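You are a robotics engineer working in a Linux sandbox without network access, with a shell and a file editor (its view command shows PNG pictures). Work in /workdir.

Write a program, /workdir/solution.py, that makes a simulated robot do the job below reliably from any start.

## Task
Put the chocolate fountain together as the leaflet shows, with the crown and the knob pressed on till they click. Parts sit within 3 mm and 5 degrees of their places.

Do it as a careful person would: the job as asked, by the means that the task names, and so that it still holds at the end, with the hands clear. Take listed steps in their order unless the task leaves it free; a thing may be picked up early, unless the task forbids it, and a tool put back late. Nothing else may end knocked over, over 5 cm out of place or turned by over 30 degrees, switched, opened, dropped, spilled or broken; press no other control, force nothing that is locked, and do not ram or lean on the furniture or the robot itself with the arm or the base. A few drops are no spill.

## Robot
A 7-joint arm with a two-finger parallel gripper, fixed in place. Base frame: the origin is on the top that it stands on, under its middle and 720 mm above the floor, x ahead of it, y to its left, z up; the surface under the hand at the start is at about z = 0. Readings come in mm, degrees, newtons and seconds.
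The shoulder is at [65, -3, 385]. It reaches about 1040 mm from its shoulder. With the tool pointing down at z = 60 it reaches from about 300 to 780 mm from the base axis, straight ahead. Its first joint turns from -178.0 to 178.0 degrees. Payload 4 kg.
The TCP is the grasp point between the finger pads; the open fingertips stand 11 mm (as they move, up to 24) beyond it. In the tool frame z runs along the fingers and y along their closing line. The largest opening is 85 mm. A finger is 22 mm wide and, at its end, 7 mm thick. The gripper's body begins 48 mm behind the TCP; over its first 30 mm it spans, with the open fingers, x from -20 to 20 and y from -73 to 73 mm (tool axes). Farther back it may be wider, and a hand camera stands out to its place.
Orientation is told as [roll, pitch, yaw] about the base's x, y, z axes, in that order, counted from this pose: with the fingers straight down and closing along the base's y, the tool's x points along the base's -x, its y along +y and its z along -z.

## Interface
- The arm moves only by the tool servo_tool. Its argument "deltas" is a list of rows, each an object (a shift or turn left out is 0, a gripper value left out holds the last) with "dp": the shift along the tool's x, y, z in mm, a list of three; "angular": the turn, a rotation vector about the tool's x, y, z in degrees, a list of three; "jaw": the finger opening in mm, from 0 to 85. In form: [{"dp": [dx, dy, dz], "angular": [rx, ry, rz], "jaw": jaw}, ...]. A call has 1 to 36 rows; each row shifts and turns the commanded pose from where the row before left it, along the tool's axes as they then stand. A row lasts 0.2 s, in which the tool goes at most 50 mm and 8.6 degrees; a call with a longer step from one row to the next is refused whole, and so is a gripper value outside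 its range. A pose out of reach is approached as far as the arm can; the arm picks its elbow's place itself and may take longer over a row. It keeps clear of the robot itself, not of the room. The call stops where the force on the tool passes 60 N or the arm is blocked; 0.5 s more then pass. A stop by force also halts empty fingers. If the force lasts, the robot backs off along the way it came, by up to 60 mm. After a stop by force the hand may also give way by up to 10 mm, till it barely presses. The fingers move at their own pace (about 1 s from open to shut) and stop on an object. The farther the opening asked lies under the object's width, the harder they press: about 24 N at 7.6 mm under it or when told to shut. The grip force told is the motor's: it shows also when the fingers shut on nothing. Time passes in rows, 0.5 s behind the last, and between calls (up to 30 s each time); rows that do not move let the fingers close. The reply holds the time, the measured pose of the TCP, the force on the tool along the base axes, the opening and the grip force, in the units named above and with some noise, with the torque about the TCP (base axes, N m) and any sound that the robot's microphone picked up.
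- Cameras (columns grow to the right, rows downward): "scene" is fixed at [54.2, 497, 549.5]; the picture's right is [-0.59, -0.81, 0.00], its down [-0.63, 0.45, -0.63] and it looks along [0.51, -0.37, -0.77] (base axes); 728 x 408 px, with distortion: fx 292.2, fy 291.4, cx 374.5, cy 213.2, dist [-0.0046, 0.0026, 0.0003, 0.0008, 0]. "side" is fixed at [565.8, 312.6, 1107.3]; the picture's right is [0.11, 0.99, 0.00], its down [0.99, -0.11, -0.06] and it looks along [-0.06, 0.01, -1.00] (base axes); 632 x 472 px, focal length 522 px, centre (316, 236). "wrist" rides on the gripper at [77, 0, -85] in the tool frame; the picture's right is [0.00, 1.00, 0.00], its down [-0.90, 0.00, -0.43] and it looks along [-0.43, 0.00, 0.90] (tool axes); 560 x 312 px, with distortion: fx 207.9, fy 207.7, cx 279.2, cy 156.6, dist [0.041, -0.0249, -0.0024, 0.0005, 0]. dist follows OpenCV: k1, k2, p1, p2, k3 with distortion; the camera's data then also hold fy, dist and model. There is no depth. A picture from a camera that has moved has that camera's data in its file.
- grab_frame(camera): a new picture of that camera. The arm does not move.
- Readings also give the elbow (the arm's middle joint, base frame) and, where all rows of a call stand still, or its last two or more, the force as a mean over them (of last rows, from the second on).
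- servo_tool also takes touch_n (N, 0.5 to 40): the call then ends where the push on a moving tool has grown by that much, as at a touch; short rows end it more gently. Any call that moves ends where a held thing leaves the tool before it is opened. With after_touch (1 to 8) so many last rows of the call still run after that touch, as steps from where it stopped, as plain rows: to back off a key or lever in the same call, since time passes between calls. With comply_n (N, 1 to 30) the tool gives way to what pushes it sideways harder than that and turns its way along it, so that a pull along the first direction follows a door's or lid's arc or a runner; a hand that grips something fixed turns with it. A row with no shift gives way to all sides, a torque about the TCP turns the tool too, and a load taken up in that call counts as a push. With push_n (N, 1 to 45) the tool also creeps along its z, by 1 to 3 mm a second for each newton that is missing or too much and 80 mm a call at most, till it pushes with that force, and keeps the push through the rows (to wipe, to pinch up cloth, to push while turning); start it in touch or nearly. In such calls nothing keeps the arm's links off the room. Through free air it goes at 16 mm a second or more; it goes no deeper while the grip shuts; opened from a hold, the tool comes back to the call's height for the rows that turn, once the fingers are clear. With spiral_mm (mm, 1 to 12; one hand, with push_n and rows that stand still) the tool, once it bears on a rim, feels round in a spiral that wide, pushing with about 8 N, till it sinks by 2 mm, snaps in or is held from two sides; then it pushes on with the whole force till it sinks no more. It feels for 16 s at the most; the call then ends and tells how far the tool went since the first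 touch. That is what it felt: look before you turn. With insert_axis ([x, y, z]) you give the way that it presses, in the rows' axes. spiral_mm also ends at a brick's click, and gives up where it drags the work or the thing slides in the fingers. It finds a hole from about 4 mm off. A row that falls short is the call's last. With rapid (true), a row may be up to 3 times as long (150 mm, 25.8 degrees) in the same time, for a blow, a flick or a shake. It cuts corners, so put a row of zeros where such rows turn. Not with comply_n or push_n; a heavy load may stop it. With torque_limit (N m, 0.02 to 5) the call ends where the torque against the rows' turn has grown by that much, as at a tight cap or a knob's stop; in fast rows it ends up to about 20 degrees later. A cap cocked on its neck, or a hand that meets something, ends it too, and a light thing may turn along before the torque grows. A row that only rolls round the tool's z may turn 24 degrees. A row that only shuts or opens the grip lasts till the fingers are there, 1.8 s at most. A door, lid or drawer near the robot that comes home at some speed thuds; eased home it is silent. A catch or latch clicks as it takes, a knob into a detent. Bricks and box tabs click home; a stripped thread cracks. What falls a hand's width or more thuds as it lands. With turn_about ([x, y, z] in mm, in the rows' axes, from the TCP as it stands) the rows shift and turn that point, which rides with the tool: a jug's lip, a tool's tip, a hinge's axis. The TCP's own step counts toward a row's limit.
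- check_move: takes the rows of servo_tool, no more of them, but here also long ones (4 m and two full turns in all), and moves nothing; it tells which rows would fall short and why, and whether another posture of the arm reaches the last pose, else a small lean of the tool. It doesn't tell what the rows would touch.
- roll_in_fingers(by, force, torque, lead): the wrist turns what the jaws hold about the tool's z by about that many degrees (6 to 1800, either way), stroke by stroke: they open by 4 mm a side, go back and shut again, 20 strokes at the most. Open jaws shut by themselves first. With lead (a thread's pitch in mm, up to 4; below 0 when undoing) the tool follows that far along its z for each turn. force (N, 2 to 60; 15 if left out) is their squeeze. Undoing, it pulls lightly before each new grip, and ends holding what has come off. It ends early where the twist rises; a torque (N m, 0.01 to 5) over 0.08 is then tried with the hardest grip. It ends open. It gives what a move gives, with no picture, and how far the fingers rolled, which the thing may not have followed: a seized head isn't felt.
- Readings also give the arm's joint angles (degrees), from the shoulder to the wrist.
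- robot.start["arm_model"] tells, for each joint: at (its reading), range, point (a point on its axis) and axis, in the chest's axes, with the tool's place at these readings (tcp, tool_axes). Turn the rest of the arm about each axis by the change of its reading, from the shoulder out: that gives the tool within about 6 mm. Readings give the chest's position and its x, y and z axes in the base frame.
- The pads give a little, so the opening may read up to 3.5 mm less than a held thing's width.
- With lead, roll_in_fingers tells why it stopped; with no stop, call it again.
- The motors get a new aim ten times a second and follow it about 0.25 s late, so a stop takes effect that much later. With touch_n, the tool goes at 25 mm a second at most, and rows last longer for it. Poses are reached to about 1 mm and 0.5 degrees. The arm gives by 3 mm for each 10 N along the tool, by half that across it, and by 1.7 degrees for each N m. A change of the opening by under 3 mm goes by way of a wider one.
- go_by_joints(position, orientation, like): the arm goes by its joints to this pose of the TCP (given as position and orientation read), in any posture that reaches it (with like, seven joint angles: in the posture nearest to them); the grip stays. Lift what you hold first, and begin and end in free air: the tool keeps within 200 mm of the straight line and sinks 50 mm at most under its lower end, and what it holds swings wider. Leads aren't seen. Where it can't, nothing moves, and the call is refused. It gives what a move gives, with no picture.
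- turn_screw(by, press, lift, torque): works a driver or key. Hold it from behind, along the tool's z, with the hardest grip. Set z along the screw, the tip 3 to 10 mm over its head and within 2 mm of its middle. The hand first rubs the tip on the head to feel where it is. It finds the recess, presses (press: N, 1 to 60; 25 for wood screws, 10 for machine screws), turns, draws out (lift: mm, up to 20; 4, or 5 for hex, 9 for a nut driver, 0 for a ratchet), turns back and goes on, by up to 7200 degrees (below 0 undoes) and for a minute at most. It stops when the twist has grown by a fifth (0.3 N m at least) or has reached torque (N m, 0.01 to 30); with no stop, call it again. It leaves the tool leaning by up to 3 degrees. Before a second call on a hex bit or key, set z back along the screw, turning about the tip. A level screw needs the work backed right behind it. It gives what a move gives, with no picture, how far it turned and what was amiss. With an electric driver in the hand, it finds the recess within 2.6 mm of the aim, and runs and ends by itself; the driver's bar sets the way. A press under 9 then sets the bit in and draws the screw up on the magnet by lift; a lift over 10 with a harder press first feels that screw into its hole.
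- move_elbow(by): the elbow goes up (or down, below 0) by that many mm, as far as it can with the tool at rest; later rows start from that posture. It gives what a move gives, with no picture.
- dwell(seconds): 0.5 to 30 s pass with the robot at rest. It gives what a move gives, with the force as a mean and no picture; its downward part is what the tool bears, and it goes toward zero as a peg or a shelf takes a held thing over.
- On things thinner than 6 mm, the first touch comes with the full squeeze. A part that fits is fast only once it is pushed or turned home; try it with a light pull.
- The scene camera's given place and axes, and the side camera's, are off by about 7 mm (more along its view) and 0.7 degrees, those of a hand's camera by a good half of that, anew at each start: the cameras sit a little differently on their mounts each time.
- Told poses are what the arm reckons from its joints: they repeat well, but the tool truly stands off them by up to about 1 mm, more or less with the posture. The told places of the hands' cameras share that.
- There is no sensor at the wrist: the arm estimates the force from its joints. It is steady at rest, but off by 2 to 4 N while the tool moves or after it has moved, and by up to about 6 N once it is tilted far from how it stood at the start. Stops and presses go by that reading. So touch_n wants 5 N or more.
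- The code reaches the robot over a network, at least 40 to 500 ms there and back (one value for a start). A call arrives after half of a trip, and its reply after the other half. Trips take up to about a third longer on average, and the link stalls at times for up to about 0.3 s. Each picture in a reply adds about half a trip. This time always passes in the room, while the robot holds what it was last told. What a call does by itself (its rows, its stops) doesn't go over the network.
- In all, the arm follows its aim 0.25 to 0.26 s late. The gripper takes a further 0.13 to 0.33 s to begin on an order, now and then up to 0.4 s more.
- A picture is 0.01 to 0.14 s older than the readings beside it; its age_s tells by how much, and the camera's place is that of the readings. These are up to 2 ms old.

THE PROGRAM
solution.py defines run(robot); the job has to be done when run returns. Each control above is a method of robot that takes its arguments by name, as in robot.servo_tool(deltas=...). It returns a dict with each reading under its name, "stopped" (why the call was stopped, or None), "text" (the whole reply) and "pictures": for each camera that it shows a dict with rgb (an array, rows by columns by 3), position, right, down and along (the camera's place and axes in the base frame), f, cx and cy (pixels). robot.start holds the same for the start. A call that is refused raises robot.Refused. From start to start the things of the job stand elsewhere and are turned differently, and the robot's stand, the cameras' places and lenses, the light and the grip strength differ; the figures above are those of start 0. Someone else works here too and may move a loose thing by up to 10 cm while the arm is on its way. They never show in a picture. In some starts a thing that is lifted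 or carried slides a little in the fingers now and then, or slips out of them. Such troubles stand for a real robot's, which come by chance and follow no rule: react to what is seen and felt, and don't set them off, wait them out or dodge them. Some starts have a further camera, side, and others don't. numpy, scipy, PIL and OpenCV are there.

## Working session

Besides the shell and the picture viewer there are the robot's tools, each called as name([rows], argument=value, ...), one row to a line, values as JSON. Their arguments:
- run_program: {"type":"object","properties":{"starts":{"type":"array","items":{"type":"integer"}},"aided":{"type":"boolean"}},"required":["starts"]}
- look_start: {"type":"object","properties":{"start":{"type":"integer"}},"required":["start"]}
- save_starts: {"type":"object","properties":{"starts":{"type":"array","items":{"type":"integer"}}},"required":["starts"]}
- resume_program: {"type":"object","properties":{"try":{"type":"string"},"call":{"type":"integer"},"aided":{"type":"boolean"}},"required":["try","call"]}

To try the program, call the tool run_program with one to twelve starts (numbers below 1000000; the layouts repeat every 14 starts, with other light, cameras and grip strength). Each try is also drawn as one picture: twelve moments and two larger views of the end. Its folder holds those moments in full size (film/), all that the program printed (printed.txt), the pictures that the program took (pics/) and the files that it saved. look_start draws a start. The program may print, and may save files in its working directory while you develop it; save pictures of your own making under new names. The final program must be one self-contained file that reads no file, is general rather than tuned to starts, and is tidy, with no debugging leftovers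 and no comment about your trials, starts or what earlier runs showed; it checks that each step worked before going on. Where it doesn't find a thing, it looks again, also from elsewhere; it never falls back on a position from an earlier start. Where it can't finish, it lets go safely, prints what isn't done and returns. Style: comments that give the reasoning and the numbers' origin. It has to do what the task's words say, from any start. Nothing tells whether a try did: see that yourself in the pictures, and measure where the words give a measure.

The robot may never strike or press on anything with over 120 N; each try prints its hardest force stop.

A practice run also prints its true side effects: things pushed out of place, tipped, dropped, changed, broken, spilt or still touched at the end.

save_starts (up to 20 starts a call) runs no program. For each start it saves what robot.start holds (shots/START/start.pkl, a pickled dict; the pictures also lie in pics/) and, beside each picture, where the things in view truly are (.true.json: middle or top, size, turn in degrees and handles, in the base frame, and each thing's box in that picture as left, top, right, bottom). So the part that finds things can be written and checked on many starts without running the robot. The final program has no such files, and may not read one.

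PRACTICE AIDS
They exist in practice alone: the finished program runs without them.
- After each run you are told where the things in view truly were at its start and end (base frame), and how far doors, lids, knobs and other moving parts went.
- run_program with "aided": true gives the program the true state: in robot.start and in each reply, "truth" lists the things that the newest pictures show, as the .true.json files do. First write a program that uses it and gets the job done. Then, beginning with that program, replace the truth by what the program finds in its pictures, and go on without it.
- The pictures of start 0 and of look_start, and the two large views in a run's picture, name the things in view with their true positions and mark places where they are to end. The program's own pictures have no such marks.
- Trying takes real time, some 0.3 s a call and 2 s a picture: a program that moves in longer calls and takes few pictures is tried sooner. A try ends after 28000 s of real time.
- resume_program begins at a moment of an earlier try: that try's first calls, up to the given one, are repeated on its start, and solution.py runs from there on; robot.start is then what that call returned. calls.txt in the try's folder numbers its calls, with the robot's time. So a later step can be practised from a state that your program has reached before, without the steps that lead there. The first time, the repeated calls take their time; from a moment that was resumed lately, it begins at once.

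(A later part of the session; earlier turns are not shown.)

```bash
cd /workdir && cat src/p7_job.py
```

```text
# ---------------------------------------------------------------------- poses of the hand

AZIMUTHS = range(-150, 210, 10)  # the turns of the hand about the vertical that are chosen from


def viewpoint(target, azimuth, lean, distance):
    """The tool pose at which the camera looks at the target from that distance."""
    R = hand(azimuth, lean)
    return Pose(target - R @ CAMERA(UP * distance), R)


@dataclass
class Way:
    """A way to take a part: the hand's azimuth and lean, and the height and width of the place that it grips."""
    azimuth: float
    lean: float
    hold: float
    width: float
    cost: float = 0
    past: tuple = ()  # for a part that is only picked up: the fingertips' place from its axis, in the tool's axes,
    roll: float = 0   # and the hand's turn about that axis

    def grip(self, part):
        """The tool pose that takes a part at that pose."""
        R = hand(self.azimuth, self.lean)
        if self.past:
            R = turn(self.roll * part.axis) @ R
            return Pose(part(UP * self.hold) + R @ (self.past - UP * fingertip(self.width)), R)
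        # A leaning hand takes the part with the lower corner of its pads, 7 mm from their middle.
        grip = Pose(UP * self.hold - R @ [-7 * (self.lean > 30), 0, fingertip(self.width)], R)
        return Pose(part.p, turn(turn_between(UP, part.axis))) * grip


def ways_to_take(name, pose):
    """The grips that a part is fitted with, and those that only pick it up after a fall or from a cramped place."""
    step, shape = STEPS[name], SHAPES[name]
    ways = [] if has_fallen_over(pose) else [Way(azimuth, step.lean, step.hold, step.width) for azimuth in AZIMUTHS]
    if name in TIERS and not ways:
        # It lies on its collar and is too wide for the fingers, so one goes into its hole, the other outside its rim.
        # The 22 mm wide finger stops short of the hole's side, and 4 mm above the table. A lean adds reach.
        inner = np.sqrt(shape.section[0, 0] ** 2 - 11 ** 2)
        return [Way(azimuth, lean, 21 - lean / 7, shape.radius - inner, lean, (0, side * (shape.radius + inner) / 2, 0))
                for azimuth in AZIMUTHS for lean in (0, 25) for side in (-1, 1)]
    if name not in ON_ITS_SIDE or (name in TALL and ways):
        return ways
    # Across its axis, and as nearly from its top end as the table allows: then it can be turned upright. From the
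    # other end it can only be brought into the open. Each side is an azimuth from the top, a lean and a cost.
    tops = [azimuth_of(pose.axis)] if 20 < tilt_of(pose) < 150 else AZIMUTHS
    sides = [(180, 45, 0), (0, -25, 10), (180, 20, 30), (0, 0, 30), (180, 0, 40),
             (180, -25, 150), (0, 25, 150), (0, 45, 200)]
    rolls = (0, -20, 20) if name == 'tower' else (0,)  # away from the basin; on thinner parts a finger meets the table
    _, places = ON_ITS_SIDE[name]
    detour = 600 if ways else 0  # the crowding of a hand that barely fits
    return ways + [Way(top + azimuth, lean, *place, detour + cost + 150 * rank + 5 * abs(roll), (0, 0, 2), roll)
                   for top in tops for rank, place in enumerate(places) for azimuth, lean, cost in sides
                   for roll in rolls]


def holding(in_hand, place, azimuth):
    """The tool pose that holds a part upright with its underside at that place."""
    R = hand(azimuth)
    R = turn(turn_between(R @ in_hand.axis, UP)) @ R
    return Pose(place - R @ in_hand.p, R)


def backed_off(grip, by):
    """A grip's pose drawn back upward in the plane of the pads, so that they pass along the part."""
    way = UP - grip.R[:, 1] * grip.R[2, 1]
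    return grip.shifted(by * way / np.linalg.norm(way))


def elbow_room(pose):
    """How near the wrist comes to the shoulder at this pose or on the way up from it."""
    x, y, z = pose(-UP * WRIST) - SHOULDER
    return np.linalg.norm([x, y, max(z, 0)])


def strain(pose):
    """A cost for a wrist that is much twisted, or near the ends of its reach (240 to 735 mm from the shoulder)."""
    wrist = pose(-UP * WRIST) - SHOULDER
    twist = wrap(azimuth_of(-pose.R[:, 1]) - 90 - azimuth_of(wrist))
    beyond = max(np.linalg.norm(wrist) - 690, 270 - elbow_room(pose), 0)
    return (beyond / 2.5) ** 2 + (twist / 25) ** 2 + (max(abs(twist) - 100, 0) / 2) ** 2


def poses_along(route):
    return [a.turned(s * turn_from(a.R, b.R)).shifted(s * (b.p - a.p))
            for a, b in zip(route, route[1:]) for s in np.linspace(0, 1, 20)]


# ---------------------------------------------------------------------- the job

TWISTS = (9, -9, 18, -18, 27, -27, 36, -36, 45)  # a quarter turn, in steps of the play of the auger's square socket
PLAY = 18      # the fingers open this much wider than a part, to pass it on both sides
CARRYING = 18  # mm a row, or 90 mm a second: slow enough that a tall part which slips out may land on its feet
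TOUCH = 7      # the least rise that the force reading, which errs by 2 to 4 N in motion, tells for sure
BUMP = 10      # the same with more margin, for moves that should meet nothing


class Job:
    def __init__(self, robot):
        self.arm, self.scene = Arm(robot), Scene()
        self.mishaps = (Trouble, robot.Refused)
        self.rack = {}       # where each part stood at first: flat and free once it is taken
        self.board = 0.0     # the direction of the blue board, and so of the square peg that the auger stands on
        self.way = None      # how the part in the fingers was taken,
        self.gripped = 0.0   # and the opening then

    # ------------------------------------------------------------------ getting about

    def feel(self, goal, **options):
        """A move that may end at a touch. Tells whether it got to the goal."""
        arm, scene = self.arm, self.scene
        arrived = arm.go(goal, **options)
        name = scene.held
        if name and ('left the tool' in (arm.stopped or '') or arm.width < self.gripped - 5):  # the pads give 3.5
            scene.loose[name], scene.held = Pose([*(arm.tool * scene.in_hand).p[:2], BOARD]), None
            arm.grip(self.gripped + PLAY)  # the fingers may have shut on the tower instead
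            raise Trouble(f'the {name} slipped out of the fingers')
        if arrived and np.linalg.norm(goal.p - arm.tool.p) > 15:  # more than it gives under the hardest press
            raise Trouble('the arm fell short of its goal')
        return arrived

    def move(self, goal, **options):
        """A move through free air."""
        if not self.feel(goal, **options):
            raise Trouble(f'the arm was stopped: {self.arm.stopped}')

    def load(self):
        """Points on the held part, in the tool frame."""
        scene = self.scene
        return scene.in_hand(SHAPES[scene.held].skin) if scene.held else np.zeros((0, 3))

    def raised(self, pose, height=CLEAR - 12):
        """The pose, lifted till the hand and its load are above that height: by default, above the crown's top."""
        lowest = min(pose(np.r_[HAND_BODY, self.load()])[:, 2].min(), pose.p[2] - 25)
        return pose.shifted(UP * max(height - lowest, 0))

    def effort(self, pose, opening, but=None):
        """A cost for a pose of the hand that is cramped, or hard to reach."""
        return self.scene.crowding(pose, opening, but) + strain(pose) + strain(self.raised(pose))

    def route(self, goal, height=CLEAR - 12):
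        """Up, across and not down again. The hand turns the way that keeps the last joint off its stops."""
        start, goal = self.raised(self.arm.tool, height), self.raised(goal, height)
        headings = []
        for pose in (start, goal):
            bearing = azimuth_of(pose.p - SHOULDER)
            headings.append(bearing + wrap(azimuth_of(-pose.R[:, 1]) - 90 - bearing))
        route = [start, goal]
        if abs(headings[1] - headings[0]) > 160:  # in one piece, the turn might go the other way round
            route.insert(1, Pose((start.p + goal.p) / 2, turn(UP * (headings[1] - headings[0]) / 2) @ start.R))
        if height < CLEAR + 100 and min(map(elbow_room, poses_along(route))) < 260:  # it would fold the arm up
            return self.route(goal, height + 20)
        return route

    def carrying_route(self, goal):
        """The way for the held part: low over the table to beside the goal, and only there upward.

        So it has little height to fall if the grip fails. The hand that leans over a tier has no room beside
        the fountain, so tiers go straight up; being flat, they hardly ever land on their back.
        """
        def crowding(pose):
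            return self.scene.crowding(pose, self.gripped, load=self.load())

        toward = azimuth_of(self.arm.tool.p - goal.p)
        spots = [goal.shifted(far * heading(toward + a)) for far in (70, 110, 150, 200) for a in (0, -25, 25, -50, 50)]
        for height in (35, 55, 85) if STEPS[self.scene.held].lean < 30 else ():  # 35 clears the peg on the board
            for spot in spots:
                route = self.route(spot.shifted(-UP * spot.p[2]), height) + [spot, goal]
                allowed = min(crowding(route[0]), 50) + 1  # it may start as close as 8 mm to a neighbour
                if all(crowding(pose) < allowed for pose in poses_along(route)[::-1]):
                    return route
        return self.route(goal)

    def follow(self, route, pace, jaw=None):
        if route[0].p[2] > self.arm.tool.p[2] + 3:
            self.move(route[0], pace=pace)
        for pose in route[1:]:
            self.move(pose, pace=pace, jaw=jaw)

    def carry_to(self, poses, height):
        """Carry the held part to that height above the first of these poses that is in reach; tells its index."""
        for k, pose in enumerate(poses[:12]):
            route = self.carrying_route(pose.shifted(UP * height))
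            if self.arm.reaches(route + [pose]):
                self.follow(route, CARRYING)
                return k
        raise Trouble(f'the place for the {self.scene.held} is out of reach')

    def travel(self, goal, jaw=None):
        """Go to above the goal, over everything."""
        self.follow(self.route(goal), 48, jaw)  # a row goes 50 mm at most

    def unwind(self):
        """Straight moves wind the arm up toward its joints' stops: swing it, high up, into its plain posture."""
        self.arm.go(self.raised(self.arm.tool, CLEAR + 110))
        self.arm.swing_to(Pose([400, 300, 420], hand(40, 10)))  # over the middle of the table

    def look_from(self, pose):
        """A picture from that pose, or from as little above it as there is room."""
        while self.scene.crowding(pose, 85, load=self.load()) and pose.p[2] < self.raised(pose).p[2]:
            pose = pose.shifted(UP * 20)
        self.travel(pose, jaw=None if self.scene.held else 85)
        if self.arm.tool.p[2] > pose.p[2] + 3 and not self.feel(pose, touch=BUMP):  # a lost part may be in the way
            self.move(self.arm.tool.shifted(UP * 30))
        return self.arm.look()

    # ------------------------------------------------------------------ finding things

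    def survey(self):
        """Look over the table, learn how the camera sits on the hand, and find all parts."""
        arm, scene = self.arm, self.scene
        self.unwind()
        # Target, azimuth, lean and distance: the left, the middle and the right of the table, the ends twice.
        views = [((410, 650, 20), 60, 30, 360), ((410, 650, 20), 130, 25, 360), ((400, 360, 40), 45, 10, 340),
                 ((440, 60, 20), 90, 0, 360), ((440, 60, 20), 0, 10, 400)]
        pictures = []
        for view in views:
            self.travel(viewpoint(*view), jaw=85)
            pictures.append(arm.look())
        # The large rings can be told apart even before the camera's place is known.
        rings = ('basin', 'largest tier', 'large tier', 'small tier')
        self.learn_mount([(SHAPES[name], pose) for name in rings
                          for _, pose in scan(SHAPES[name], Pose(UP * BOARD), pictures, *AREA, slack=4)[:1]], pictures)
        # Larger parts first: the places they take are then ruled out for the smaller ones.
        names = (*rings, 'base', 'tower', 'smallest tier', 'crown', 'knob', 'auger')
        missing = [name for name in names if not scene.search(name, pictures)]
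        for name in sorted(missing, key=lambda n: -SHAPES[n].height):  # know the tall ones before going low
            if name == 'base' or not self.pick_out(name, pictures, AREA):
                self.look_for(name)
        self.board = board_turn(pictures, scene.loose['auger'].p)
        self.rack = {**scene.loose, 'auger': scene.loose['basin']}  # the auger's own place has the peg in it
        # From afar a shift of the camera looks like a turn; close views with the hand turned tell the two apart.
        for _ in range(3):
            close = [self.look_from(Pose(scene.loose['basin'].p + UP * 95, hand(a))) for a in (-75, 15, 105)]
            if not any(self.has_moved('basin', [picture]) for picture in close):
                pictures += close
                break
        self.learn_mount([(SHAPES[name], pose) for name, pose in scene.loose.items() if name not in WHITE], pictures)

    def learn_mount(self, sightings, pictures):
        for _ in range(2):
            self.arm.mount, sightings = calibrate(sightings, pictures, self.arm.mount)
            for picture in pictures:
                picture.set_mount(self.arm.mount)

    def look_over(self, place, aside=0, twist=0):
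        """A picture of a place on the table from high above, and from so many mm to the side."""
        place, bearing = place * [1, 1, 0], azimuth_of(place - SHOULDER)
        far = flat_distance(place, SHOULDER)
        pose = viewpoint(place, bearing + twist, np.clip((far - 450) / 10, 10, 35), 380)  # a lean lengthens the reach
        return self.look_from(self.raised(pose.shifted(heading(bearing + 90) * aside)))

    def look_closely(self, name, place):
        """Two pictures of a part at that place, 90 mm apart and from 180 mm above it; none if that is out of reach."""
        shape = SHAPES[name]
        middle, distance = place(shape.middle), 180 + shape.height / 2
        # At a lean of 25 degrees the camera looks straight down.
        poses = [viewpoint(middle, azimuth, lean, distance) for lean in (25, 0) for azimuth in AZIMUTHS]
        pose = min(poses, key=lambda p: self.effort(p, 85))
        poses = [pose.shifted(pose.R[:, 1] * aside) for aside in (-45, 45)]
        if not self.arm.reaches(self.route(poses[0]) + [poses[0], *map(self.raised, poses), poses[1]]):
            return []
        return [self.look_from(pose) for pose in poses]

    def pick_out(self, name, pictures, area):
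        """Seek a part in these far views, and go close to each likely place to make sure."""
        scene = self.scene
        if name == 'base':
            return scene.search_base(pictures, area)
        best = SURE
        for _, guess in scene.candidates(name, pictures, area, scene.loose.get(name)):
< truncated lines 276-360 >
...ef grip(back=0):
            return backed_off(way.grip(scene.loose[name]), back)

        self.travel(grip(50), jaw=85)
        # Only the two tall parts could have been moved into the hand's way down.
        tall = [n for n in TALL if n in scene.loose and (n == name or first)]
        pictures = [arm.look()] if tall else []
        if any((n == name or scene.in_plain_view(n, pictures[0])) and self.has_moved(n, pictures) for n in tall):
            return False
        self.move(grip(50), jaw=way.width + PLAY)
        pictures = [arm.look()]
        if self.has_moved(name, pictures):
            return False
        if not (self.feel(grip(12), pace=10, touch=BUMP) and self.feel(grip(), pace=5, touch=BUMP)):
            self.move(backed_off(arm.tool, 30))
            raise Trouble(f'the hand met something on its way to the {name}')
        if self.has_moved(name, pictures + [arm.look()]):
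            return False
        if np.linalg.norm(grip().p - arm.tool.p) > 1.2:  # the arm reaches poses to about 1 mm
            self.feel(grip(), pace=3, touch=BUMP)
        return True

    def fetch(self, name):
        """Take a part and lift it. One that lies awkwardly is only stood up on its board, to be taken anew."""
        arm, scene = self.arm, self.scene
        for count in range(4):
            self.unwind()
            way = self.choose_way(name)
            if self.approach(name, way, first=count == 0):
                break
        else:
            raise Trouble(f'the {name} is not where it seems to be')
        arm.grip(0)
        if name in TIERS and way.past:
            self.turn_over(name, way)
            raise Trouble(f'the {name} had to be turned over first')
        part, awkward = scene.loose[name], way.past or (name == 'tower' and scene.is_in_basin(name))
        # The opening tells whether the fingers hold the intended place; to pick a part up, any firm hold will do.
        if not (arm.width > 0.7 * way.width if way.past else abs(arm.width - way.width) < 2.5):
            arm.grip(way.width + PLAY)
            raise Trouble(f'the {name} could not be gripped')
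        in_hand = arm.tool.inverse() * scene.loose.pop(name)
        in_hand.p[1] = way.grip(part).inverse()(part.p)[1]  # the fingers have pushed it to their middle
        scene.held, scene.in_hand, self.way, self.gripped = name, in_hand, way, arm.width
        self.move(arm.tool.shifted(UP * 25), pace=8)
        if awkward:
            self.put_back()
            raise Trouble(f'the {name} had to be picked up first')

    def let_go(self):
        """Let go of a part that stands on something, and draw the hand back."""
        arm, scene, name = self.arm, self.scene, self.scene.held
        scene.loose[name], scene.held = arm.tool * scene.in_hand, None
        self.move(arm.tool.shifted(UP * 2.5))  # take the load off, so that the fingers don't drag the part
        arm.grip(self.gripped + PLAY)
        self.move(backed_off(arm.tool, 60), pace=15)

    def put_back(self):
        """Set the held part down where it stood at first, as upright as the table lets the hand lean."""
        scene, name = self.scene, self.scene.held
        if self.has_clicked(name):  # lifting it would take the fountain apart
            return self.let_go()
        lean = np.degrees(np.arctan2(scene.in_hand.axis[0], -scene.in_hand.axis[2]))
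        if name not in TALL:  # beyond these leans the camera or the flange would touch the board
            lean = np.clip(lean, -48, 55)
        elif abs(lean) > 100 or (name == 'auger' and self.gripped > 13):  # held from its foot: laid in the open
            lean = self.way.lean
        poses = []
        for azimuth in AZIMUTHS:
            points = self.load() @ hand(azimuth, lean).T
            poses.append(Pose(self.rack[name].p - [*points.mean(0)[:2], points[:, 2].min()], hand(azimuth, lean)))
        poses.sort(key=lambda p: self.effort(p, self.gripped + PLAY))
        pose = poses[self.carry_to(poses, 45)]
        if self.feel(pose.shifted(UP * 45), pace=25, touch=BUMP):
            self.feel(pose.shifted(-UP * 15), pace=5, touch=TOUCH)
        self.let_go()

    def turn_over(self, name, way):
        """Stand up a tier that lies on its back, and whose wall the fingers have just pinched.

        As it is lifted, the pads swing that wall upright, which turns the tier by about 50 degrees. The hand tips
        it on by 80 and lets it topple onto its rim where the basin stood: from a tilt under 70 it falls upright.
        """
        arm, scene = self.arm, self.scene
        over = np.cross(arm.tool.R @ way.past, UP) @ arm.tool.R  # the turn (tool axes) that raises the pinched side
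        over /= np.linalg.norm(over)
        in_hand = (arm.tool.inverse() * scene.loose[name]).turned(50 * over, about=np.zeros(3))
        self.move(arm.tool.shifted(UP * 100), pace=6)  # till its far side hangs free
        if arm.width < 2:
            raise Trouble(f'the {name} could not be gripped')
        del scene.loose[name]
        scene.held, scene.in_hand, self.way, self.gripped = name, in_hand, way, arm.width
        poses = [Pose(self.rack['basin'].p, hand(azimuth, way.lean) @ turn(80 * over)) for azimuth in AZIMUTHS]
        poses = sorted((self.raised(pose, BOARD + 12) for pose in poses), key=lambda p: self.effort(p, 85))
        pose = poses[self.carry_to(poses, 45)]
        self.move(pose.shifted(UP * 45), pace=25)
        self.feel(pose, pace=5, touch=BUMP)
        scene.loose[name], scene.held = self.rack['basin'], None
        arm.grip(85)
        # It now leans on the lower pad, which would drag it along: so that finger is made steep as it draws back.
        tip = arm.tool([0, -np.sign(way.past[1]) * 85 / 2, fingertip(85)])
        self.move(arm.tool.turned(-65 * arm.tool.R @ over, about=tip).shifted(-50 * arm.tool.axis), pace=5)

    # ------------------------------------------------------------------ putting it in its place

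    def over_seat(self, azimuth, height, offset=np.zeros(3)):
        """The tool pose that holds the part upright, that far above its seat."""
        scene = self.scene
        return holding(scene.in_hand, scene.home(scene.held).p + UP * height + offset, azimuth)

    def line_up(self, azimuth, stations, bumped=False):
        """Come down station by station, looking at the part and at its place."""
        scene, name = self.scene, self.scene.held
        for height in stations:
            first = height == STEPS[name].stations[0]
            if not self.feel(self.over_seat(azimuth, height), pace=25, touch=None if first else TOUCH + 1):
                self.move(self.arm.tool.shifted(UP * 8))
            pictures = [self.arm.look()]
            scene.sight_held(pictures[0], bumped)
            if name == 'basin':  # it hides the base but for the console's tip, which is enough for a check
                seen = not scene.console_is_gone(pictures)
            else:
                seen = any(scene.sight_fountain(guide, pictures, 2) for guide in (STEPS[name].guide, 'basin'))
            if name == 'auger':
                scene.sight_fountain('base', pictures, spread=0.2)
            if first and not seen:
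                raise Trouble('the fountain is not where it was')

    def lower(self, azimuth, offset):
        """Lower the part till it bears on something, and tell how far above its seat that is."""
        arm, scene, name = self.arm, self.scene, self.scene.held
        step = STEPS[name]
        free = self.feel(self.over_seat(azimuth, step.enters + 5, offset), pace=4, touch=TOUCH)
        for height in (3.5, 2):  # joints stick a little: each correction on the way down takes out most of the rest
            goal = self.over_seat(azimuth, step.enters + height, offset)
            if free and flat_distance(goal.p, arm.tool.p) > 0.35:
                free = self.feel(goal, touch=TOUCH)
        # The arm gives 0.3 mm a newton and the part may sit a little high in the fingers, so aim 8 mm too deep.
        goal = self.over_seat(azimuth, -8, offset)
        if free and self.feel(goal, pace=3, touch=TOUCH) and not self.has_clicked(name):
            raise Trouble(f'the {name} met nothing at its place')
        gap = (arm.tool * scene.in_hand).p[2] - scene.home(name).p[2]
        if step.clicks and gap < step.within and not self.has_clicked(name):  # it rests on its catch
            self.feel(goal, pace=2, touch=14)  # about what the pads pass on before they slide
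        return gap

    def has_clicked(self, name):
        return STEPS[name].clicks and ('snap' in self.arm.heard or 'click' in self.arm.heard)

    def install(self):
        """Bring the held part to its place, let go of it there and look whether it stays."""
        arm, scene, name = self.arm, self.scene, self.scene.held
        step = STEPS[name]
        azimuths = sorted(self.placing_azimuths(name, self.way),
                          key=lambda a: self.placing_cost(name, scene.in_hand, a))
        azimuth = azimuths[self.carry_to([self.over_seat(a, 0) for a in azimuths], step.stations[0])]
        self.line_up(azimuth, step.stations)
        # If it rests on a rim, look again and try again, then 1 and 2 mm to each side.
        offsets = [np.zeros(3)] * 2 + [r * heading(azimuth + a) for r in (1, 2) for a in (0, 180, 90, 270)]
        twist, twists = 0, list(TWISTS)
        while True:
            gap = self.lower(azimuth + twist, offsets[0])
            if gap < step.within or self.has_clicked(name):
                break
            if name == 'auger' and gap < step.enters - 1.5 and twists:  # in the socket's mouth, but not square to it
                twist = twists.pop(0)
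            else:
                offsets.pop(0)
            self.move(arm.tool.shifted(UP * (step.stations[-1] - min(gap, step.enters) + 2)), pace=6)
            if not offsets:
                raise Trouble(f'the {name} does not go home')
            self.line_up(azimuth + twist, step.stations[-1:], bumped=True)
        self.let_go()
        fit = scene.sight_at_home(name, arm.look())
        if fit.quality > SEEN:
            scene.loose[name] = fit.pose
        elif step.guide != 'tower':  # steel shows poorly against steel, but a ring that was felt to seat can't get away
            raise Trouble(f'the {name} is not to be seen at its place')

    def press(self, name, forces):
        """Press on a part's top with the fingertips, up to a click; tells how far above its seat it is then."""
        opening = 44 if name == 'crown' else 0  # on the crown's rim, which is 48 to 54 across; else on the middle
        top = self.scene.home(name)(UP * (SHAPES[name].height + fingertip(opening)))
        pose = min((Pose(top, hand(azimuth)) for azimuth in AZIMUTHS), key=lambda p: self.effort(p, opening, name))
        self.travel(pose.shifted(UP * 20), jaw=opening)
        self.move(pose.shifted(UP * 20), pace=25)
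        for force in forces:
            if not self.has_clicked(name):
                self.feel(pose.shifted(-UP * force * 0.4), pace=3, touch=force)  # a little more than the arm gives
        gap = self.arm.tool.p[2] - pose.p[2]
        self.feel(pose.shifted(UP * 40), pace=15)
        return gap

    def is_on(self, name):
        """Whether a part sits in its place. The auger also stands 9 mm too high, which doesn't show: so feel it."""
        scene = self.scene
        if name == 'auger' and scene.is_home(name, scene.loose[name]):
            scene.loose[name] = scene.home(name).shifted(UP * self.press(name, (TOUCH,)))
        return scene.is_home(name, scene.loose[name])

    def take_stock(self, name):
        """After a mishap, find out anew where the fountain and the part are."""
        scene = self.scene
        if scene.held not in (None, 'auger'):  # the slim auger hides nothing, and is safer in the fingers
            self.put_back()
        if self.has_clicked(name):
            return
        if not scene.held:
            self.unwind()
        if scene.built:
            picture = self.inspect_fountain(CLEAR + 15)  # from high up, since a lost part may be standing on it
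        elif flat_distance(scene.loose[name].p, scene.base.p) > 140:  # nearer than that, the basin covers the base
            self.inspect_fountain()
        if not scene.held:
            self.look_for(name, scene.loose[name].p)
        # A falling tower may take the auger with it. That is seen to once the tower is clear of the basin.
        if name == 'tower' and not scene.is_in_basin(name) and scene.sight_at_home('auger', picture).quality < SEEN:
            scene.loose['auger'] = scene.home(scene.built.pop())
            raise Trouble('the auger has been knocked over')

    def attempt(self, name):
        """One try at fitting a part, from whatever state it is in."""
        scene = self.scene
        if not (scene.held or self.has_clicked(name) or self.is_on(name)):
            self.fetch(name)
        if scene.held:
            self.install()
            if not (self.has_clicked(name) or self.is_on(name)):
                raise Trouble(f'the {name} does not sit right')
        if STEPS[name].clicks and not self.has_clicked(name):
            self.press(name, (20, 35))  # a catch may take more force than a weak grip passes on
            if not self.has_clicked(name):
                raise Trouble(f'the {name} does not click')

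    def build(self):
        """Fit the first part that is missing, till none is. Each gets ten tries, of which an impasse uses four."""
        scene, tries = self.scene, dict.fromkeys(STEPS, 0)
        while scene.missing:
            name = scene.missing[0]
            tries[name] += 1
            if tries[name] > 10:
                raise Trouble(f'the {name} could not be fitted')
            try:
                if tries[name] > 1:
                    self.take_stock(name)
                self.attempt(name)
            except self.mishaps as mishap:
                print(f'Fitting the {name}: {mishap}.')
                tries[name] += 3 * isinstance(mishap, Impasse)
            else:
                del scene.loose[name]
                scene.built.append(name)
                self.arm.heard = ''

    def withdraw(self):
        """Set down what is still held, on its board or else right below, and draw the hand up."""
        arm = self.arm
        try:
            if self.scene.held:
                self.put_back()
        except self.mishaps:
            if self.scene.held:
                arm.step(-UP * arm.tool.p[2], pace=5, touch=TOUCH)
                arm.grip(self.gripped + PLAY)
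        arm.go(self.raised(arm.tool, CLEAR + 30), pace=25)

    def run(self):
        try:
            self.survey()
            self.inspect_fountain()
            self.build()
            print('The fountain is put together.')
        except self.mishaps as mishap:
            print(f'Giving up: {mishap}. Not fitted:', ', '.join(self.scene.missing))
        self.withdraw()


def run(robot):
    Job(robot).run()
```

```bash
cd /workdir && sed -n 274,362p src/p7_job.py; sed -n 690,730p solution.py; cat start0/pics/000_wrist.json | head -40; ls start0/pics shots | head -40
```

```text
        best = SURE
        for _, guess in scene.candidates(name, pictures, area, scene.loose.get(name)):
            middle, views = guess(SHAPES[name].middle)[:2], self.look_closely(name, guess)
            for merit, pose in scene.candidates(name, views, (middle - 20, middle + 20), guess) if views else ():
                if merit > best:
                    best, scene.loose[name] = merit, pose
            if best > CERTAIN:
                break
        return best > SURE

    def look_for(self, name, near=None):
        """Find a part that is not where it was: look round its last place, then over the whole table."""
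        if near is not None:
            # Three views side by side, so that heights can be told.
            pictures = [self.look_over(near, aside) for aside in (-110, 0, 110)]
            far = 220 if name in TALL else 140  # a part is moved or bounces 140 mm at most; a tall one topples too
            if self.pick_out(name, pictures, np.clip([near[:2] - far, near[:2] + far], *AREA)):
                return
        for twist in (25, -25):
            pictures = [self.look_over(np.array([430.0, y, 0]), twist=twist) for y in range(-20, 800, 150)]
            if self.pick_out(name, pictures, AREA):
                return
        raise Impasse(f'the {name} is nowhere to be seen')

    def inspect_fountain(self, height=160):
        """Measure the fountain in a picture from above: its axis by the widest part, its turn by the console."""
        scene = self.scene
        for _ in range(3):
            pictures = [self.look_from(Pose(scene.base([25, 0, height]), hand(scene.console)))]
            if scene.sight_fountain('basin' if scene.built else 'base', pictures):
                scene.sight_fountain('base', pictures, spread=0.2)
                return pictures[0]
            self.look_for('base', scene.base.p)
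        raise Trouble('the fountain is not to be seen from above')

    def has_moved(self, name, pictures):
        """Measure a loose part again; if it is gone from its place, find it anew and say so."""
        scene = self.scene
        before = scene.loose[name]
        fit = scene.sight(name, before, pictures[-1:])
        if fit.quality < SEEN - 0.1 * (len(pictures) > 1) or fit.share < 0.15:  # in the second, the fingers shade it
            self.look_for(name, before.p)
            return True
        scene.loose[name] = scene.sight(name, fit.pose, pictures, 1).pose if len(pictures) > 1 else fit.pose
        return flat_distance(fit.pose.p, before.p) > 8  # about the room on each side of the open fingers

    # ------------------------------------------------------------------ taking a part

    def placing_azimuths(self, name, way):
        """Round parts go on at any azimuth. The auger's square socket stands like the peg, and must meet the shaft."""
        if name != 'auger':
            return AZIMUTHS
        return way.azimuth + wrap(self.scene.console - self.board, 90) + np.array([0, -90, 90])

    def placing_cost(self, name, in_hand, azimuth):
        scene, step = self.scene, STEPS[name]
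        pose = holding(in_hand, scene.home(name).p, azimuth)
        cost = scene.crowding(pose, step.width + PLAY, name)
        cost += strain(pose) + strain(pose.shifted(UP * step.stations[0]))
        if name in ('basin', 'auger', 'knob'):  # keep the console in view: past the basin it shows only aslant
            cost += ((abs(wrap(azimuth - scene.console)) - 47 * (name == 'basin')) / 5) ** 2
        return cost

    def choose_way(self, name):
        """The way of taking a part that leaves most room and is within reach."""
        pose = self.scene.loose[name]

        def cost(way):
            grip = way.grip(pose)
            total = way.cost + self.effort(grip, way.width + PLAY, name)
            if name == 'auger' and not way.past:
                in_hand = grip.inverse() * pose
                total += min(self.placing_cost(name, in_hand, a) for a in self.placing_azimuths(name, way))
            return total

        for way in sorted(ways_to_take(name, pose), key=cost)[:12]:
            grip = way.grip(pose)
            # The blocks round the hand are up to 10 mm too large, which is a crowding of 900.
            if self.scene.crowding(grip, way.width + PLAY, name) < 900 and self.arm.reaches(self.route(grip) + [grip]):
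                return way
        raise Impasse(f'the {name} is out of reach')

    def approach(self, name, way, first):
        """Bring the open fingers round a part in three stages. False as soon as a look shows that something moved."""
        arm, scene = self.arm, self.scene

        def grip(back=0):
            return backed_off(way.grip(scene.loose[name]), back)

    lean: float       # of the hand; 45 keeps the palm off the tower that a ring passes down
    guide: str        # the part that shows where this one goes
    seat: float       # height of its underside above the table when it is home
    enters: float     # how far above that it first meets a tight place
    stations: tuple   # heights above the seat to look and correct at; the first is clear even after a long slide
    clicks: bool = False

    @property
    def within(self):
        """How far above its seat a part that is on may seem to be: well under the 9 mm or more of a miss."""
        return 4.5 if self.clicks else 6


# In the leaflet's order.
STEPS = {
    'basin': Step(25.9, 4.5, 0, 'base', 60, 25, (45,)),  # by its hub: pinched by the wall, it would sag
    'auger': Step(9.6, 140, 0, 'basin', 72, 13, (70, 24)),
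    'tower': Step(33.9, 138, 0, 'basin', 64, 10, (215, 188, 150, 25)),
    'largest tier': Step(55.0, 18, 45, 'tower', 100, 28, (140, 38)),
    'large tier': Step(50.4, 18, 45, 'tower', 128, 28, (112, 38)),
    'small tier': Step(45.2, 18, 45, 'tower', 156, 28, (84, 38)),
    'smallest tier': Step(40.3, 18, 45, 'tower', 184, 30, (70, 40)),
    'crown': Step(53.2, 5, 0, 'tower', 221, 9, (70, 24), clicks=True),
    'knob': Step(25.9, 4, -12, 'base', 30, 10, (90, 22), clicks=True),  # the hand leans away from the basin
}
SPINDLE = 112.0  # from the fountain's axis to the knob's
CLEAR = 265.0    # nothing on the table is higher than the leaflet
AREA = np.array([200.0, -240.0]), np.array([600.0, 860.0])  # the table between the leaflet and its far edge
WHITE = ('auger', 'knob')
TALL = ('tower', 'auger')
TIERS = [name for name in STEPS if 'tier' in name]
# The parts that can lie on their side: their tilt then, and the places (height, width) to take them by.
ON_ITS_SIDE = {'auger': (90, [(148, 10), (7, 21)]), 'tower': (94, [(92, 44), (120, 39), (25, 54)]),
               'crown': (74, [(12, 53)]), 'knob': (90, [(10, 26)])}
SEEN = 0.33      # the quality from which a fit counts: chance edges give up to 0.3, a part 0.45 and more
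SURE = 0.38      # the same for the best of many places, since chance has more to choose from there
CERTAIN = 0.55   # so far beyond chance that a search can end


def has_fallen_over(pose):
    return tilt_of(pose) > 50
{"position": [207.6, 414.9, 413.8], "right": [0.002, 1.0, 0.0009], "down": [0.9025, -0.0022, 0.4307], "along": [0.4307, -0.0001, -0.9025], "f": 207.9, "cx": 279.2, "cy": 156.6, "fy": 207.7, "dist": [0.041, -0.0249, -0.0024, 0.0005, 0], "model": "radial", "age_s": 0.033}shots:
0
1
10
11
12
13
14
15
16
17
18
19
2
3
4
5
6
7
8
9

start0/pics:
000_scene.json
000_scene.png
000_side.json
000_side.png
000_wrist.json
000_wrist.png
```

View /workdir/start0/pics/000_wrist.png

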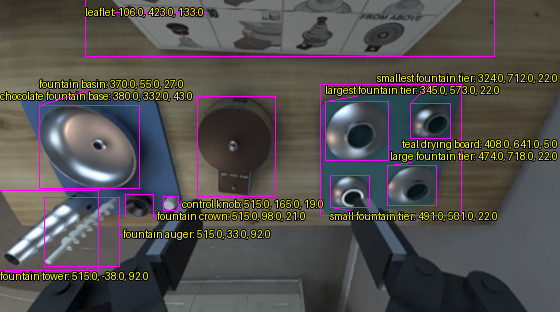

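```bash
cd /workdir && ls runs/035_start212/pics | tail -12; ls runs/035_start212/pics | wc -l; tail -30 runs/035_start212/calls.txt | cut -c1-200; ls dev runs | head -150
```

```text
293_wrist.json
293_wrist.png
299_wrist.json
299_wrist.png
303_wrist.json
303_wrist.png
312_wrist.json
312_wrist.png
314_wrist.json
314_wrist.png
323_wrist.json
323_wrist.png
124
253 531.6 s grab_frame
254 533.6 s servo_tool
255 535.4 s go_by_joints
256 536.2 s check_move
257 538.4 s servo_tool
258 540.7 s servo_tool
259 541.1 s grab_frame
260 544.0 s servo_tool
261 545.7 s servo_tool
262 546.2 s grab_frame
263 547.7 s servo_tool
264 549.8 s servo_tool
265 551.7 s servo_tool
266 552.5 s check_move
267 555.0 s servo_tool
268 557.1 s servo_tool
269 559.2 s servo_tool
270 560.3 s servo_tool
271 560.7 s grab_frame
272 564.6 s servo_tool
273 565.2 s grab_frame
274 567.0 s servo_tool
275 568.1 s servo_tool
276 569.2 s servo_tool
277 571.5 s servo_tool
278 572.6 s servo_tool
279 574.6 s servo_tool
280 576.7 s servo_tool
281 577.1 s grab_frame
282 580.4 s servo_tool
dev:
E.pkl
E2.pkl
a1.py
a2.py
a3.py
bench.py
bench_show.py
build.sh
cock.py
cock2.py
drop.py
dv.py
e1.py
e2.py
e3.py
e4.py
e5.py
e6.py
e7.py
fake.py
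fallen.py
final.py
fv.py
geo.py
hard.py
held.py
lib.py
lib2.py
lint.py
lying.py
mix.sh
mont.py
p6_old.py
p7_old.py
peek.py
pos.pkl
pp.py
q.py
res.py
slides.py
slip.py
src_023
src_030
src_before_tidy
sub.py
t1.py
t10.py
t11.py
t12.py
t13.py
t2.py
t20.py
t21.py
t22.py
t23.py
t24.py
t25.py
t26.py
t27.py
t28.py
t29.py
t3.py
t30.py
t31.py
t32.py
t33.py
t4.py
t5.py
t6.py
t7.py
t8.py
t9.py
tail.py
yaw.py

runs:
002_start4
003_start7
004_start7
005_start0
006_start0
007_start0
008_start1
008_start2
008_start3
009_start10
009_start11
009_start12
009_start13
009_start17
009_start2
009_start4
009_start5
009_start6
009_start7
009_start8
009_start9
010_start0
010_start11
010_start8
011_start0
011_start11
011_start3
011_start8
012_start1
012_start10
012_start12
012_start13
012_start14
012_start15
012_start2
012_start4
012_start5
012_start6
012_start7
012_start9
013_start20
013_start21
013_start22
013_start23
013_start24
013_start25
013_start26
013_start27
013_start28
013_start29
013_start30
013_start31
014_start13
014_start14
014_start2
014_start5
015_start13
015_start32
015_start33
015_start34
015_start35
015_start36
015_start37
015_start38
015_start39
015_start5
016_start35
016_start38
016_start40
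016_start41
016_start42
016_start43
016_start44
```

```bash
cd /workdir && cat dev/yaw.py | head -40; python3 - <<'E'
import cv2, numpy as np, glob
fs=sorted(glob.glob('runs/035_start212/pics/*_wrist.png'))[-6:]
ims=[cv2.resize(cv2.imread(f),None,fx=1.4,fy=1.4,interpolation=cv2.INTER_CUBIC) for f in fs]
cv2.imwrite('v/a.png',np.vstack([np.hstack(ims[i:i+2]) for i in (0,2,4)]))
E
ls pics pics/* | head -30
```

```text
import pickle,sys
for d in sys.argv[2:]:
    m=pickle.load(open(d+'/meta.pkl','rb'))
    print(d, [(x['n'],t['yaw']) for x in m for t in x['truth'] if t['name']==sys.argv[1]])
pics:ls: cannot access 'pics/*': No such file or directory
```

View /workdir/v/a.png

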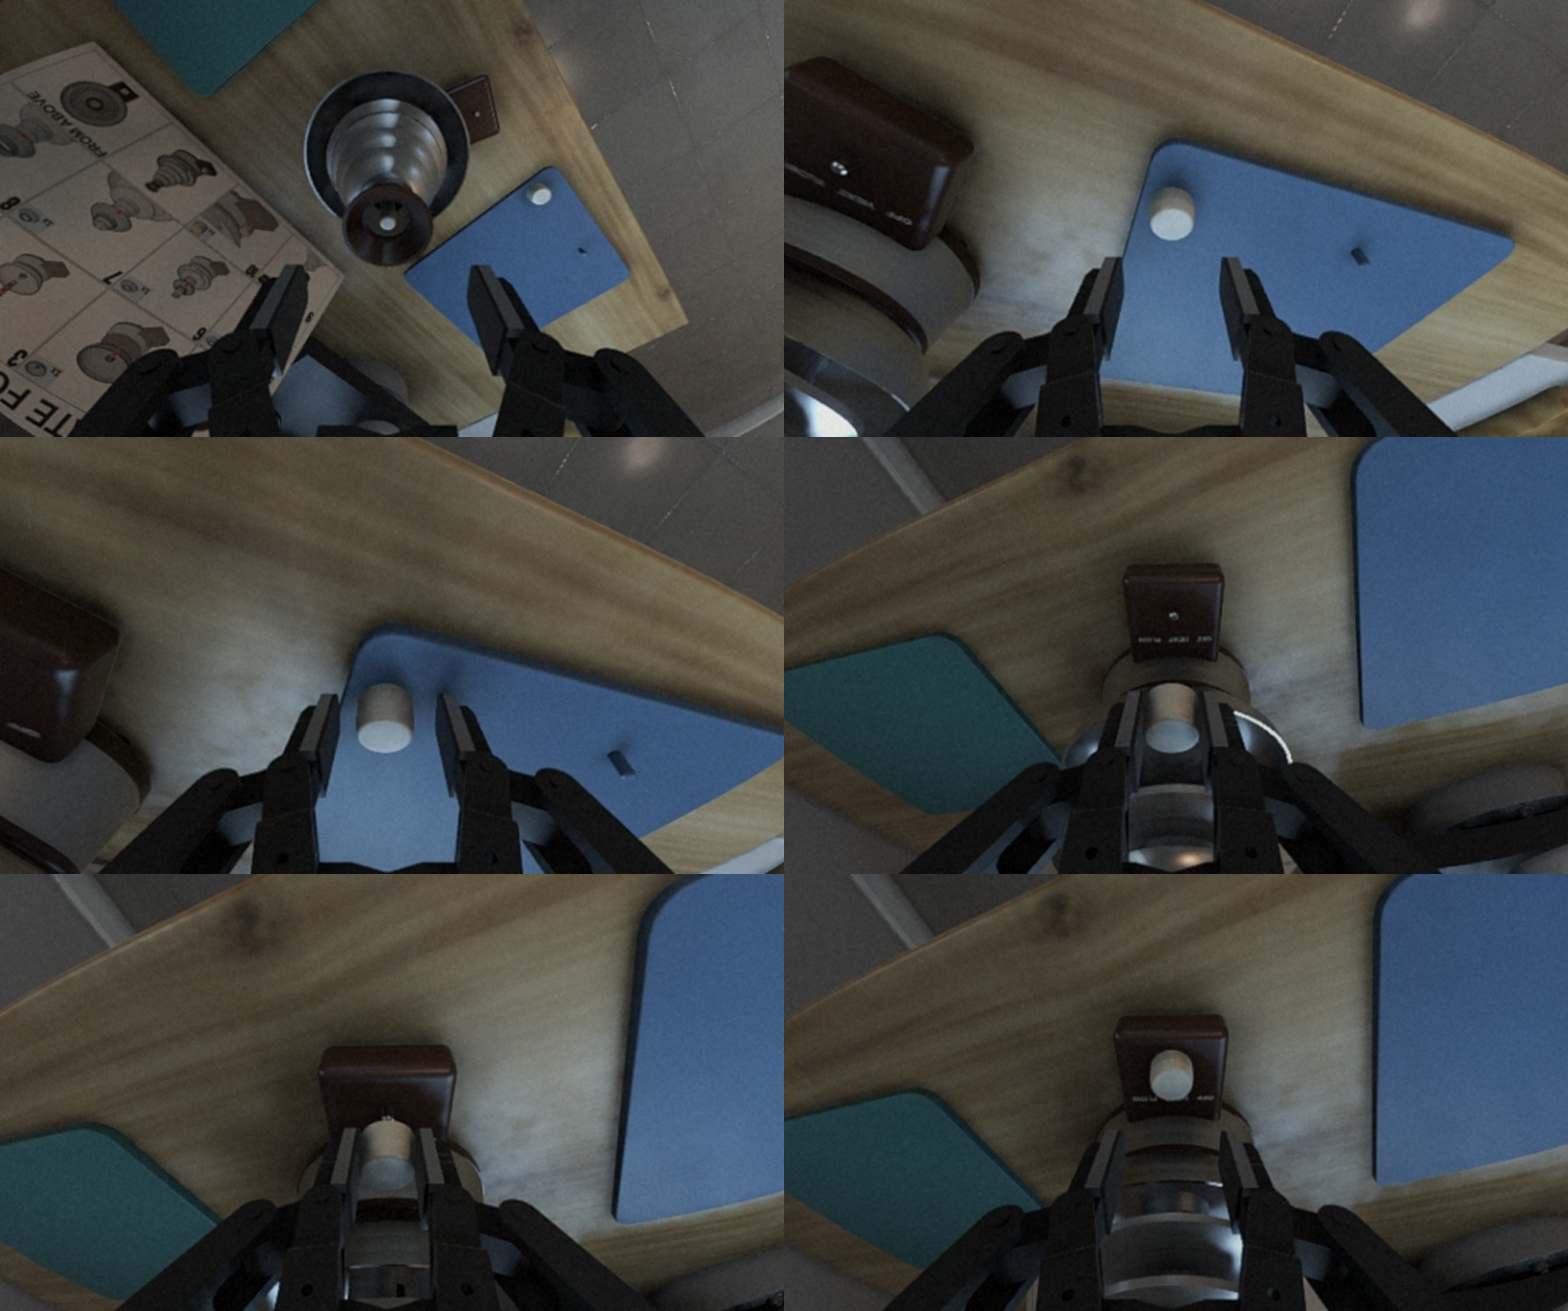

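```bash
cd /workdir && ls -d runs/*/meta.pkl | wc -l; ls -d runs/*/meta.pkl | tail -50 | tr '\n' ' '; cat dev/fv.py; cat dev/build.sh; grep -n "def board_turn" -A32 solution.py
```

```text
133
runs/019_start74/meta.pkl runs/019_start75/meta.pkl runs/019_start76/meta.pkl runs/019_start77/meta.pkl runs/019_start78/meta.pkl runs/019_start79/meta.pkl runs/019_start80/meta.pkl runs/019_start81/meta.pkl runs/020_start82/meta.pkl runs/020_start83/meta.pkl runs/020_start84/meta.pkl runs/020_start85/meta.pkl runs/020_start86/meta.pkl runs/020_start87/meta.pkl runs/020_start88/meta.pkl runs/020_start89/meta.pkl runs/020_start90/meta.pkl runs/020_start91/meta.pkl runs/020_start92/meta.pkl runs/020_start93/meta.pkl runs/021_start100/meta.pkl runs/021_start101/meta.pkl runs/021_start102/meta.pkl runs/021_start103/meta.pkl runs/021_start104/meta.pkl runs/021_start105/meta.pkl runs/021_start94/meta.pkl runs/021_start95/meta.pkl runs/021_start96/meta.pkl runs/021_start97/meta.pkl runs/021_start98/meta.pkl runs/021_start99/meta.pkl runs/022_start55/meta.pkl runs/022_start57/meta.pkl runs/022_start64/meta.pkl runs/022_start92/meta.pkl runs/022_start93/meta.pkl runs/022_start95/meta.pkl runs/030_start110/meta.pkl runs/030_start111/meta.pkl runs/030_start112/meta.pkl runs/030_start113/meta.pkl runs/030_start114/meta.pkl runs/030_start115/meta.pkl runs/030_start116/meta.pkl runs/030_start117/meta.pkl runs/031_start117/meta.pkl runs/032_start117/meta.pkl runs/033_start117/meta.pkl runs/034_start117/meta.pkl exec(open('/workdir/dev/dv.py').read())
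exec(compile(open('/workdir/src/p7_job.py').read(),'p7','exec'))
import time
class Fin:
    """Pictures of an unlogged run, by picture number."""
    def __init__(s, d):
        s.d = '/workdir/runs/' + d; s.mount = np.zeros(6)
        s.ns = sorted(int(os.path.basename(f).split('_')[0]) for f in glob.glob(s.d + '/pics/*_wrist.png'))
        f = s.d + '/mount.pkl'
        if not os.path.exists(f):
            far = [s(n) for n in s.ns[1:6]]; sc = Scene(); rings = ('basin', 'largest tier', 'large tier', 'small tier')
            def learn(si, pics):
                for _ in range(2):
                    s.mount, si = calibrate(si, pics, s.mount)
                    for p in pics: p.set_mount(s.mount)
            learn([(SHAPES[n], p) for n in rings for _, p in scan(SHAPES[n], Pose(UP * BOARD), far, *AREA, slack=4)[:1]], far)
            for n in (*rings, 'base', 'tower', 'smallest tier', 'crown', 'knob', 'auger'): sc.search(n, far)
            learn([(SHAPES[n], p) for n, p in sc.loose.items() if n not in WHITE], far + [s(n) for n in s.ns[6:9]])
            pickle.dump((s.mount, (sc.base.p, sc.base.R), {n: (p.p, p.R) for n, p in sc.loose.items()}), open(f, 'wb'))
        s.mount, s.base, s.loose = pickle.load(open(f, 'rb'))
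    def scene(s, upto):
        sc = Scene(); sc.base = Pose(*s.base); sc.built = list(STEPS)[:list(STEPS).index(upto)]
        sc.loose = {n: Pose(*p) for n, p in s.loose.items() if n not in sc.built}
        return sc
    def __call__(s, n, w=85):
        f = f'{s.d}/pics/{n:03d}_wrist.png'; pic = json.load(open(f[:-3] + 'json')); pic = pic.get('camera_data', pic)
        pic['rgb'] = cv2.imread(f)[:, :, ::-1].copy()
        u, _, vt = np.linalg.svd(np.array([pic['right'], pic['down'], pic['along']], float).T)
        u2, _, vt2 = np.linalg.svd(CAMERA.R); R = u @ vt @ (u2 @ vt2).T
        P = Picture(pic, Pose(pic['position'] - R @ [76.7, -0.2, -83.7], R), w, s.mount); P.raw = pic['rgb']; P.name = f'{s.d[-3:]} {n}'
        return P
def ps(p): return f"{np.round(p.p,1)} tilt {tilt_of(p):.0f} az {azimuth_of(p.axis):.0f}"
class RB:
    start={'position':[400,300,420],'orientation':[0,10,-140],'width':85}; Refused=KeyError
    def check_move(s,deltas): return {}
cd /workdir; cat $(ls src/p*.py | LC_ALL=C sort) > dev/final.py; if [ "$1" = final ]; then cp dev/final.py solution.py; else cat dev/final.py dev/tail.py > solution.py; fi; python3 -m pyflakes dev/final.py 2>/dev/null; python3 -c "import ast;ast.parse(open('solution.py').read())"; wc -l dev/final.py
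579:def board_turn(pictures, near):
580-    """The direction of the blue board's sides (-45 to 45), from its outline seen from above."""
581-    x, y = np.meshgrid(*[np.arange(-300, 300, 2.0)] * 2, indexing='ij')
582-    grid = near + np.stack([x, y, 0 * x], -1)
583-    votes = np.zeros(grid.shape[:2])
584-    for picture in pictures:
585-        uv = picture.project(grid)
586-        red, green, blue = picture.sample(picture.rgb, uv).transpose(2, 0, 1)
587-        votes += picture.shows(uv) * np.where((blue > 1.4 * red) & (blue > 1.15 * green), 1, -1)
588-    mask = cv2.morphologyEx((votes > 0).astype(np.uint8), cv2.MORPH_OPEN, np.ones((5, 5), np.uint8))
589-    outlines, _ = cv2.findContours(mask, cv2.RETR_EXTERNAL, cv2.CHAIN_APPROX_NONE)
590-    if not outlines:
591-        return 0.0  # the auger's turn is then found by feel
592-    return wrap(-cv2.minAreaRect(max(outlines, key=cv2.contourArea))[2], 90)
593-
594-
595-def best_views(shape, pose, pictures):
596-    """The one or two pictures that show a part at that pose largest and most completely."""
597-    worth = [Trace(shape, pose, p, 0).share ** 2 / np.linalg.norm(pose.p - p.camera.p) for p in pictures]
598-    return [pictures[k] for k in np.argsort(worth)[::-1][:2] if worth[k] > 0.6 * max(worth) > 0]
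599-
600-
601-def console_edges(base, pictures):
602-    """How much edge the pictures show along the outline of the console, for this pose of the base."""
603-    traces = [Trace(SHAPES['base'], base, picture, 4) for picture in pictures]
604-    return sum(np.sum((t.merit * t.peak)[t.label < 0].max(1, initial=0)) for t in traces)
605-
606-
607-# ---------------------------------------------------------------------- the arm
608-
609-class Trouble(Exception):
610-    """A step did not work out; the message says how."""
611-
```

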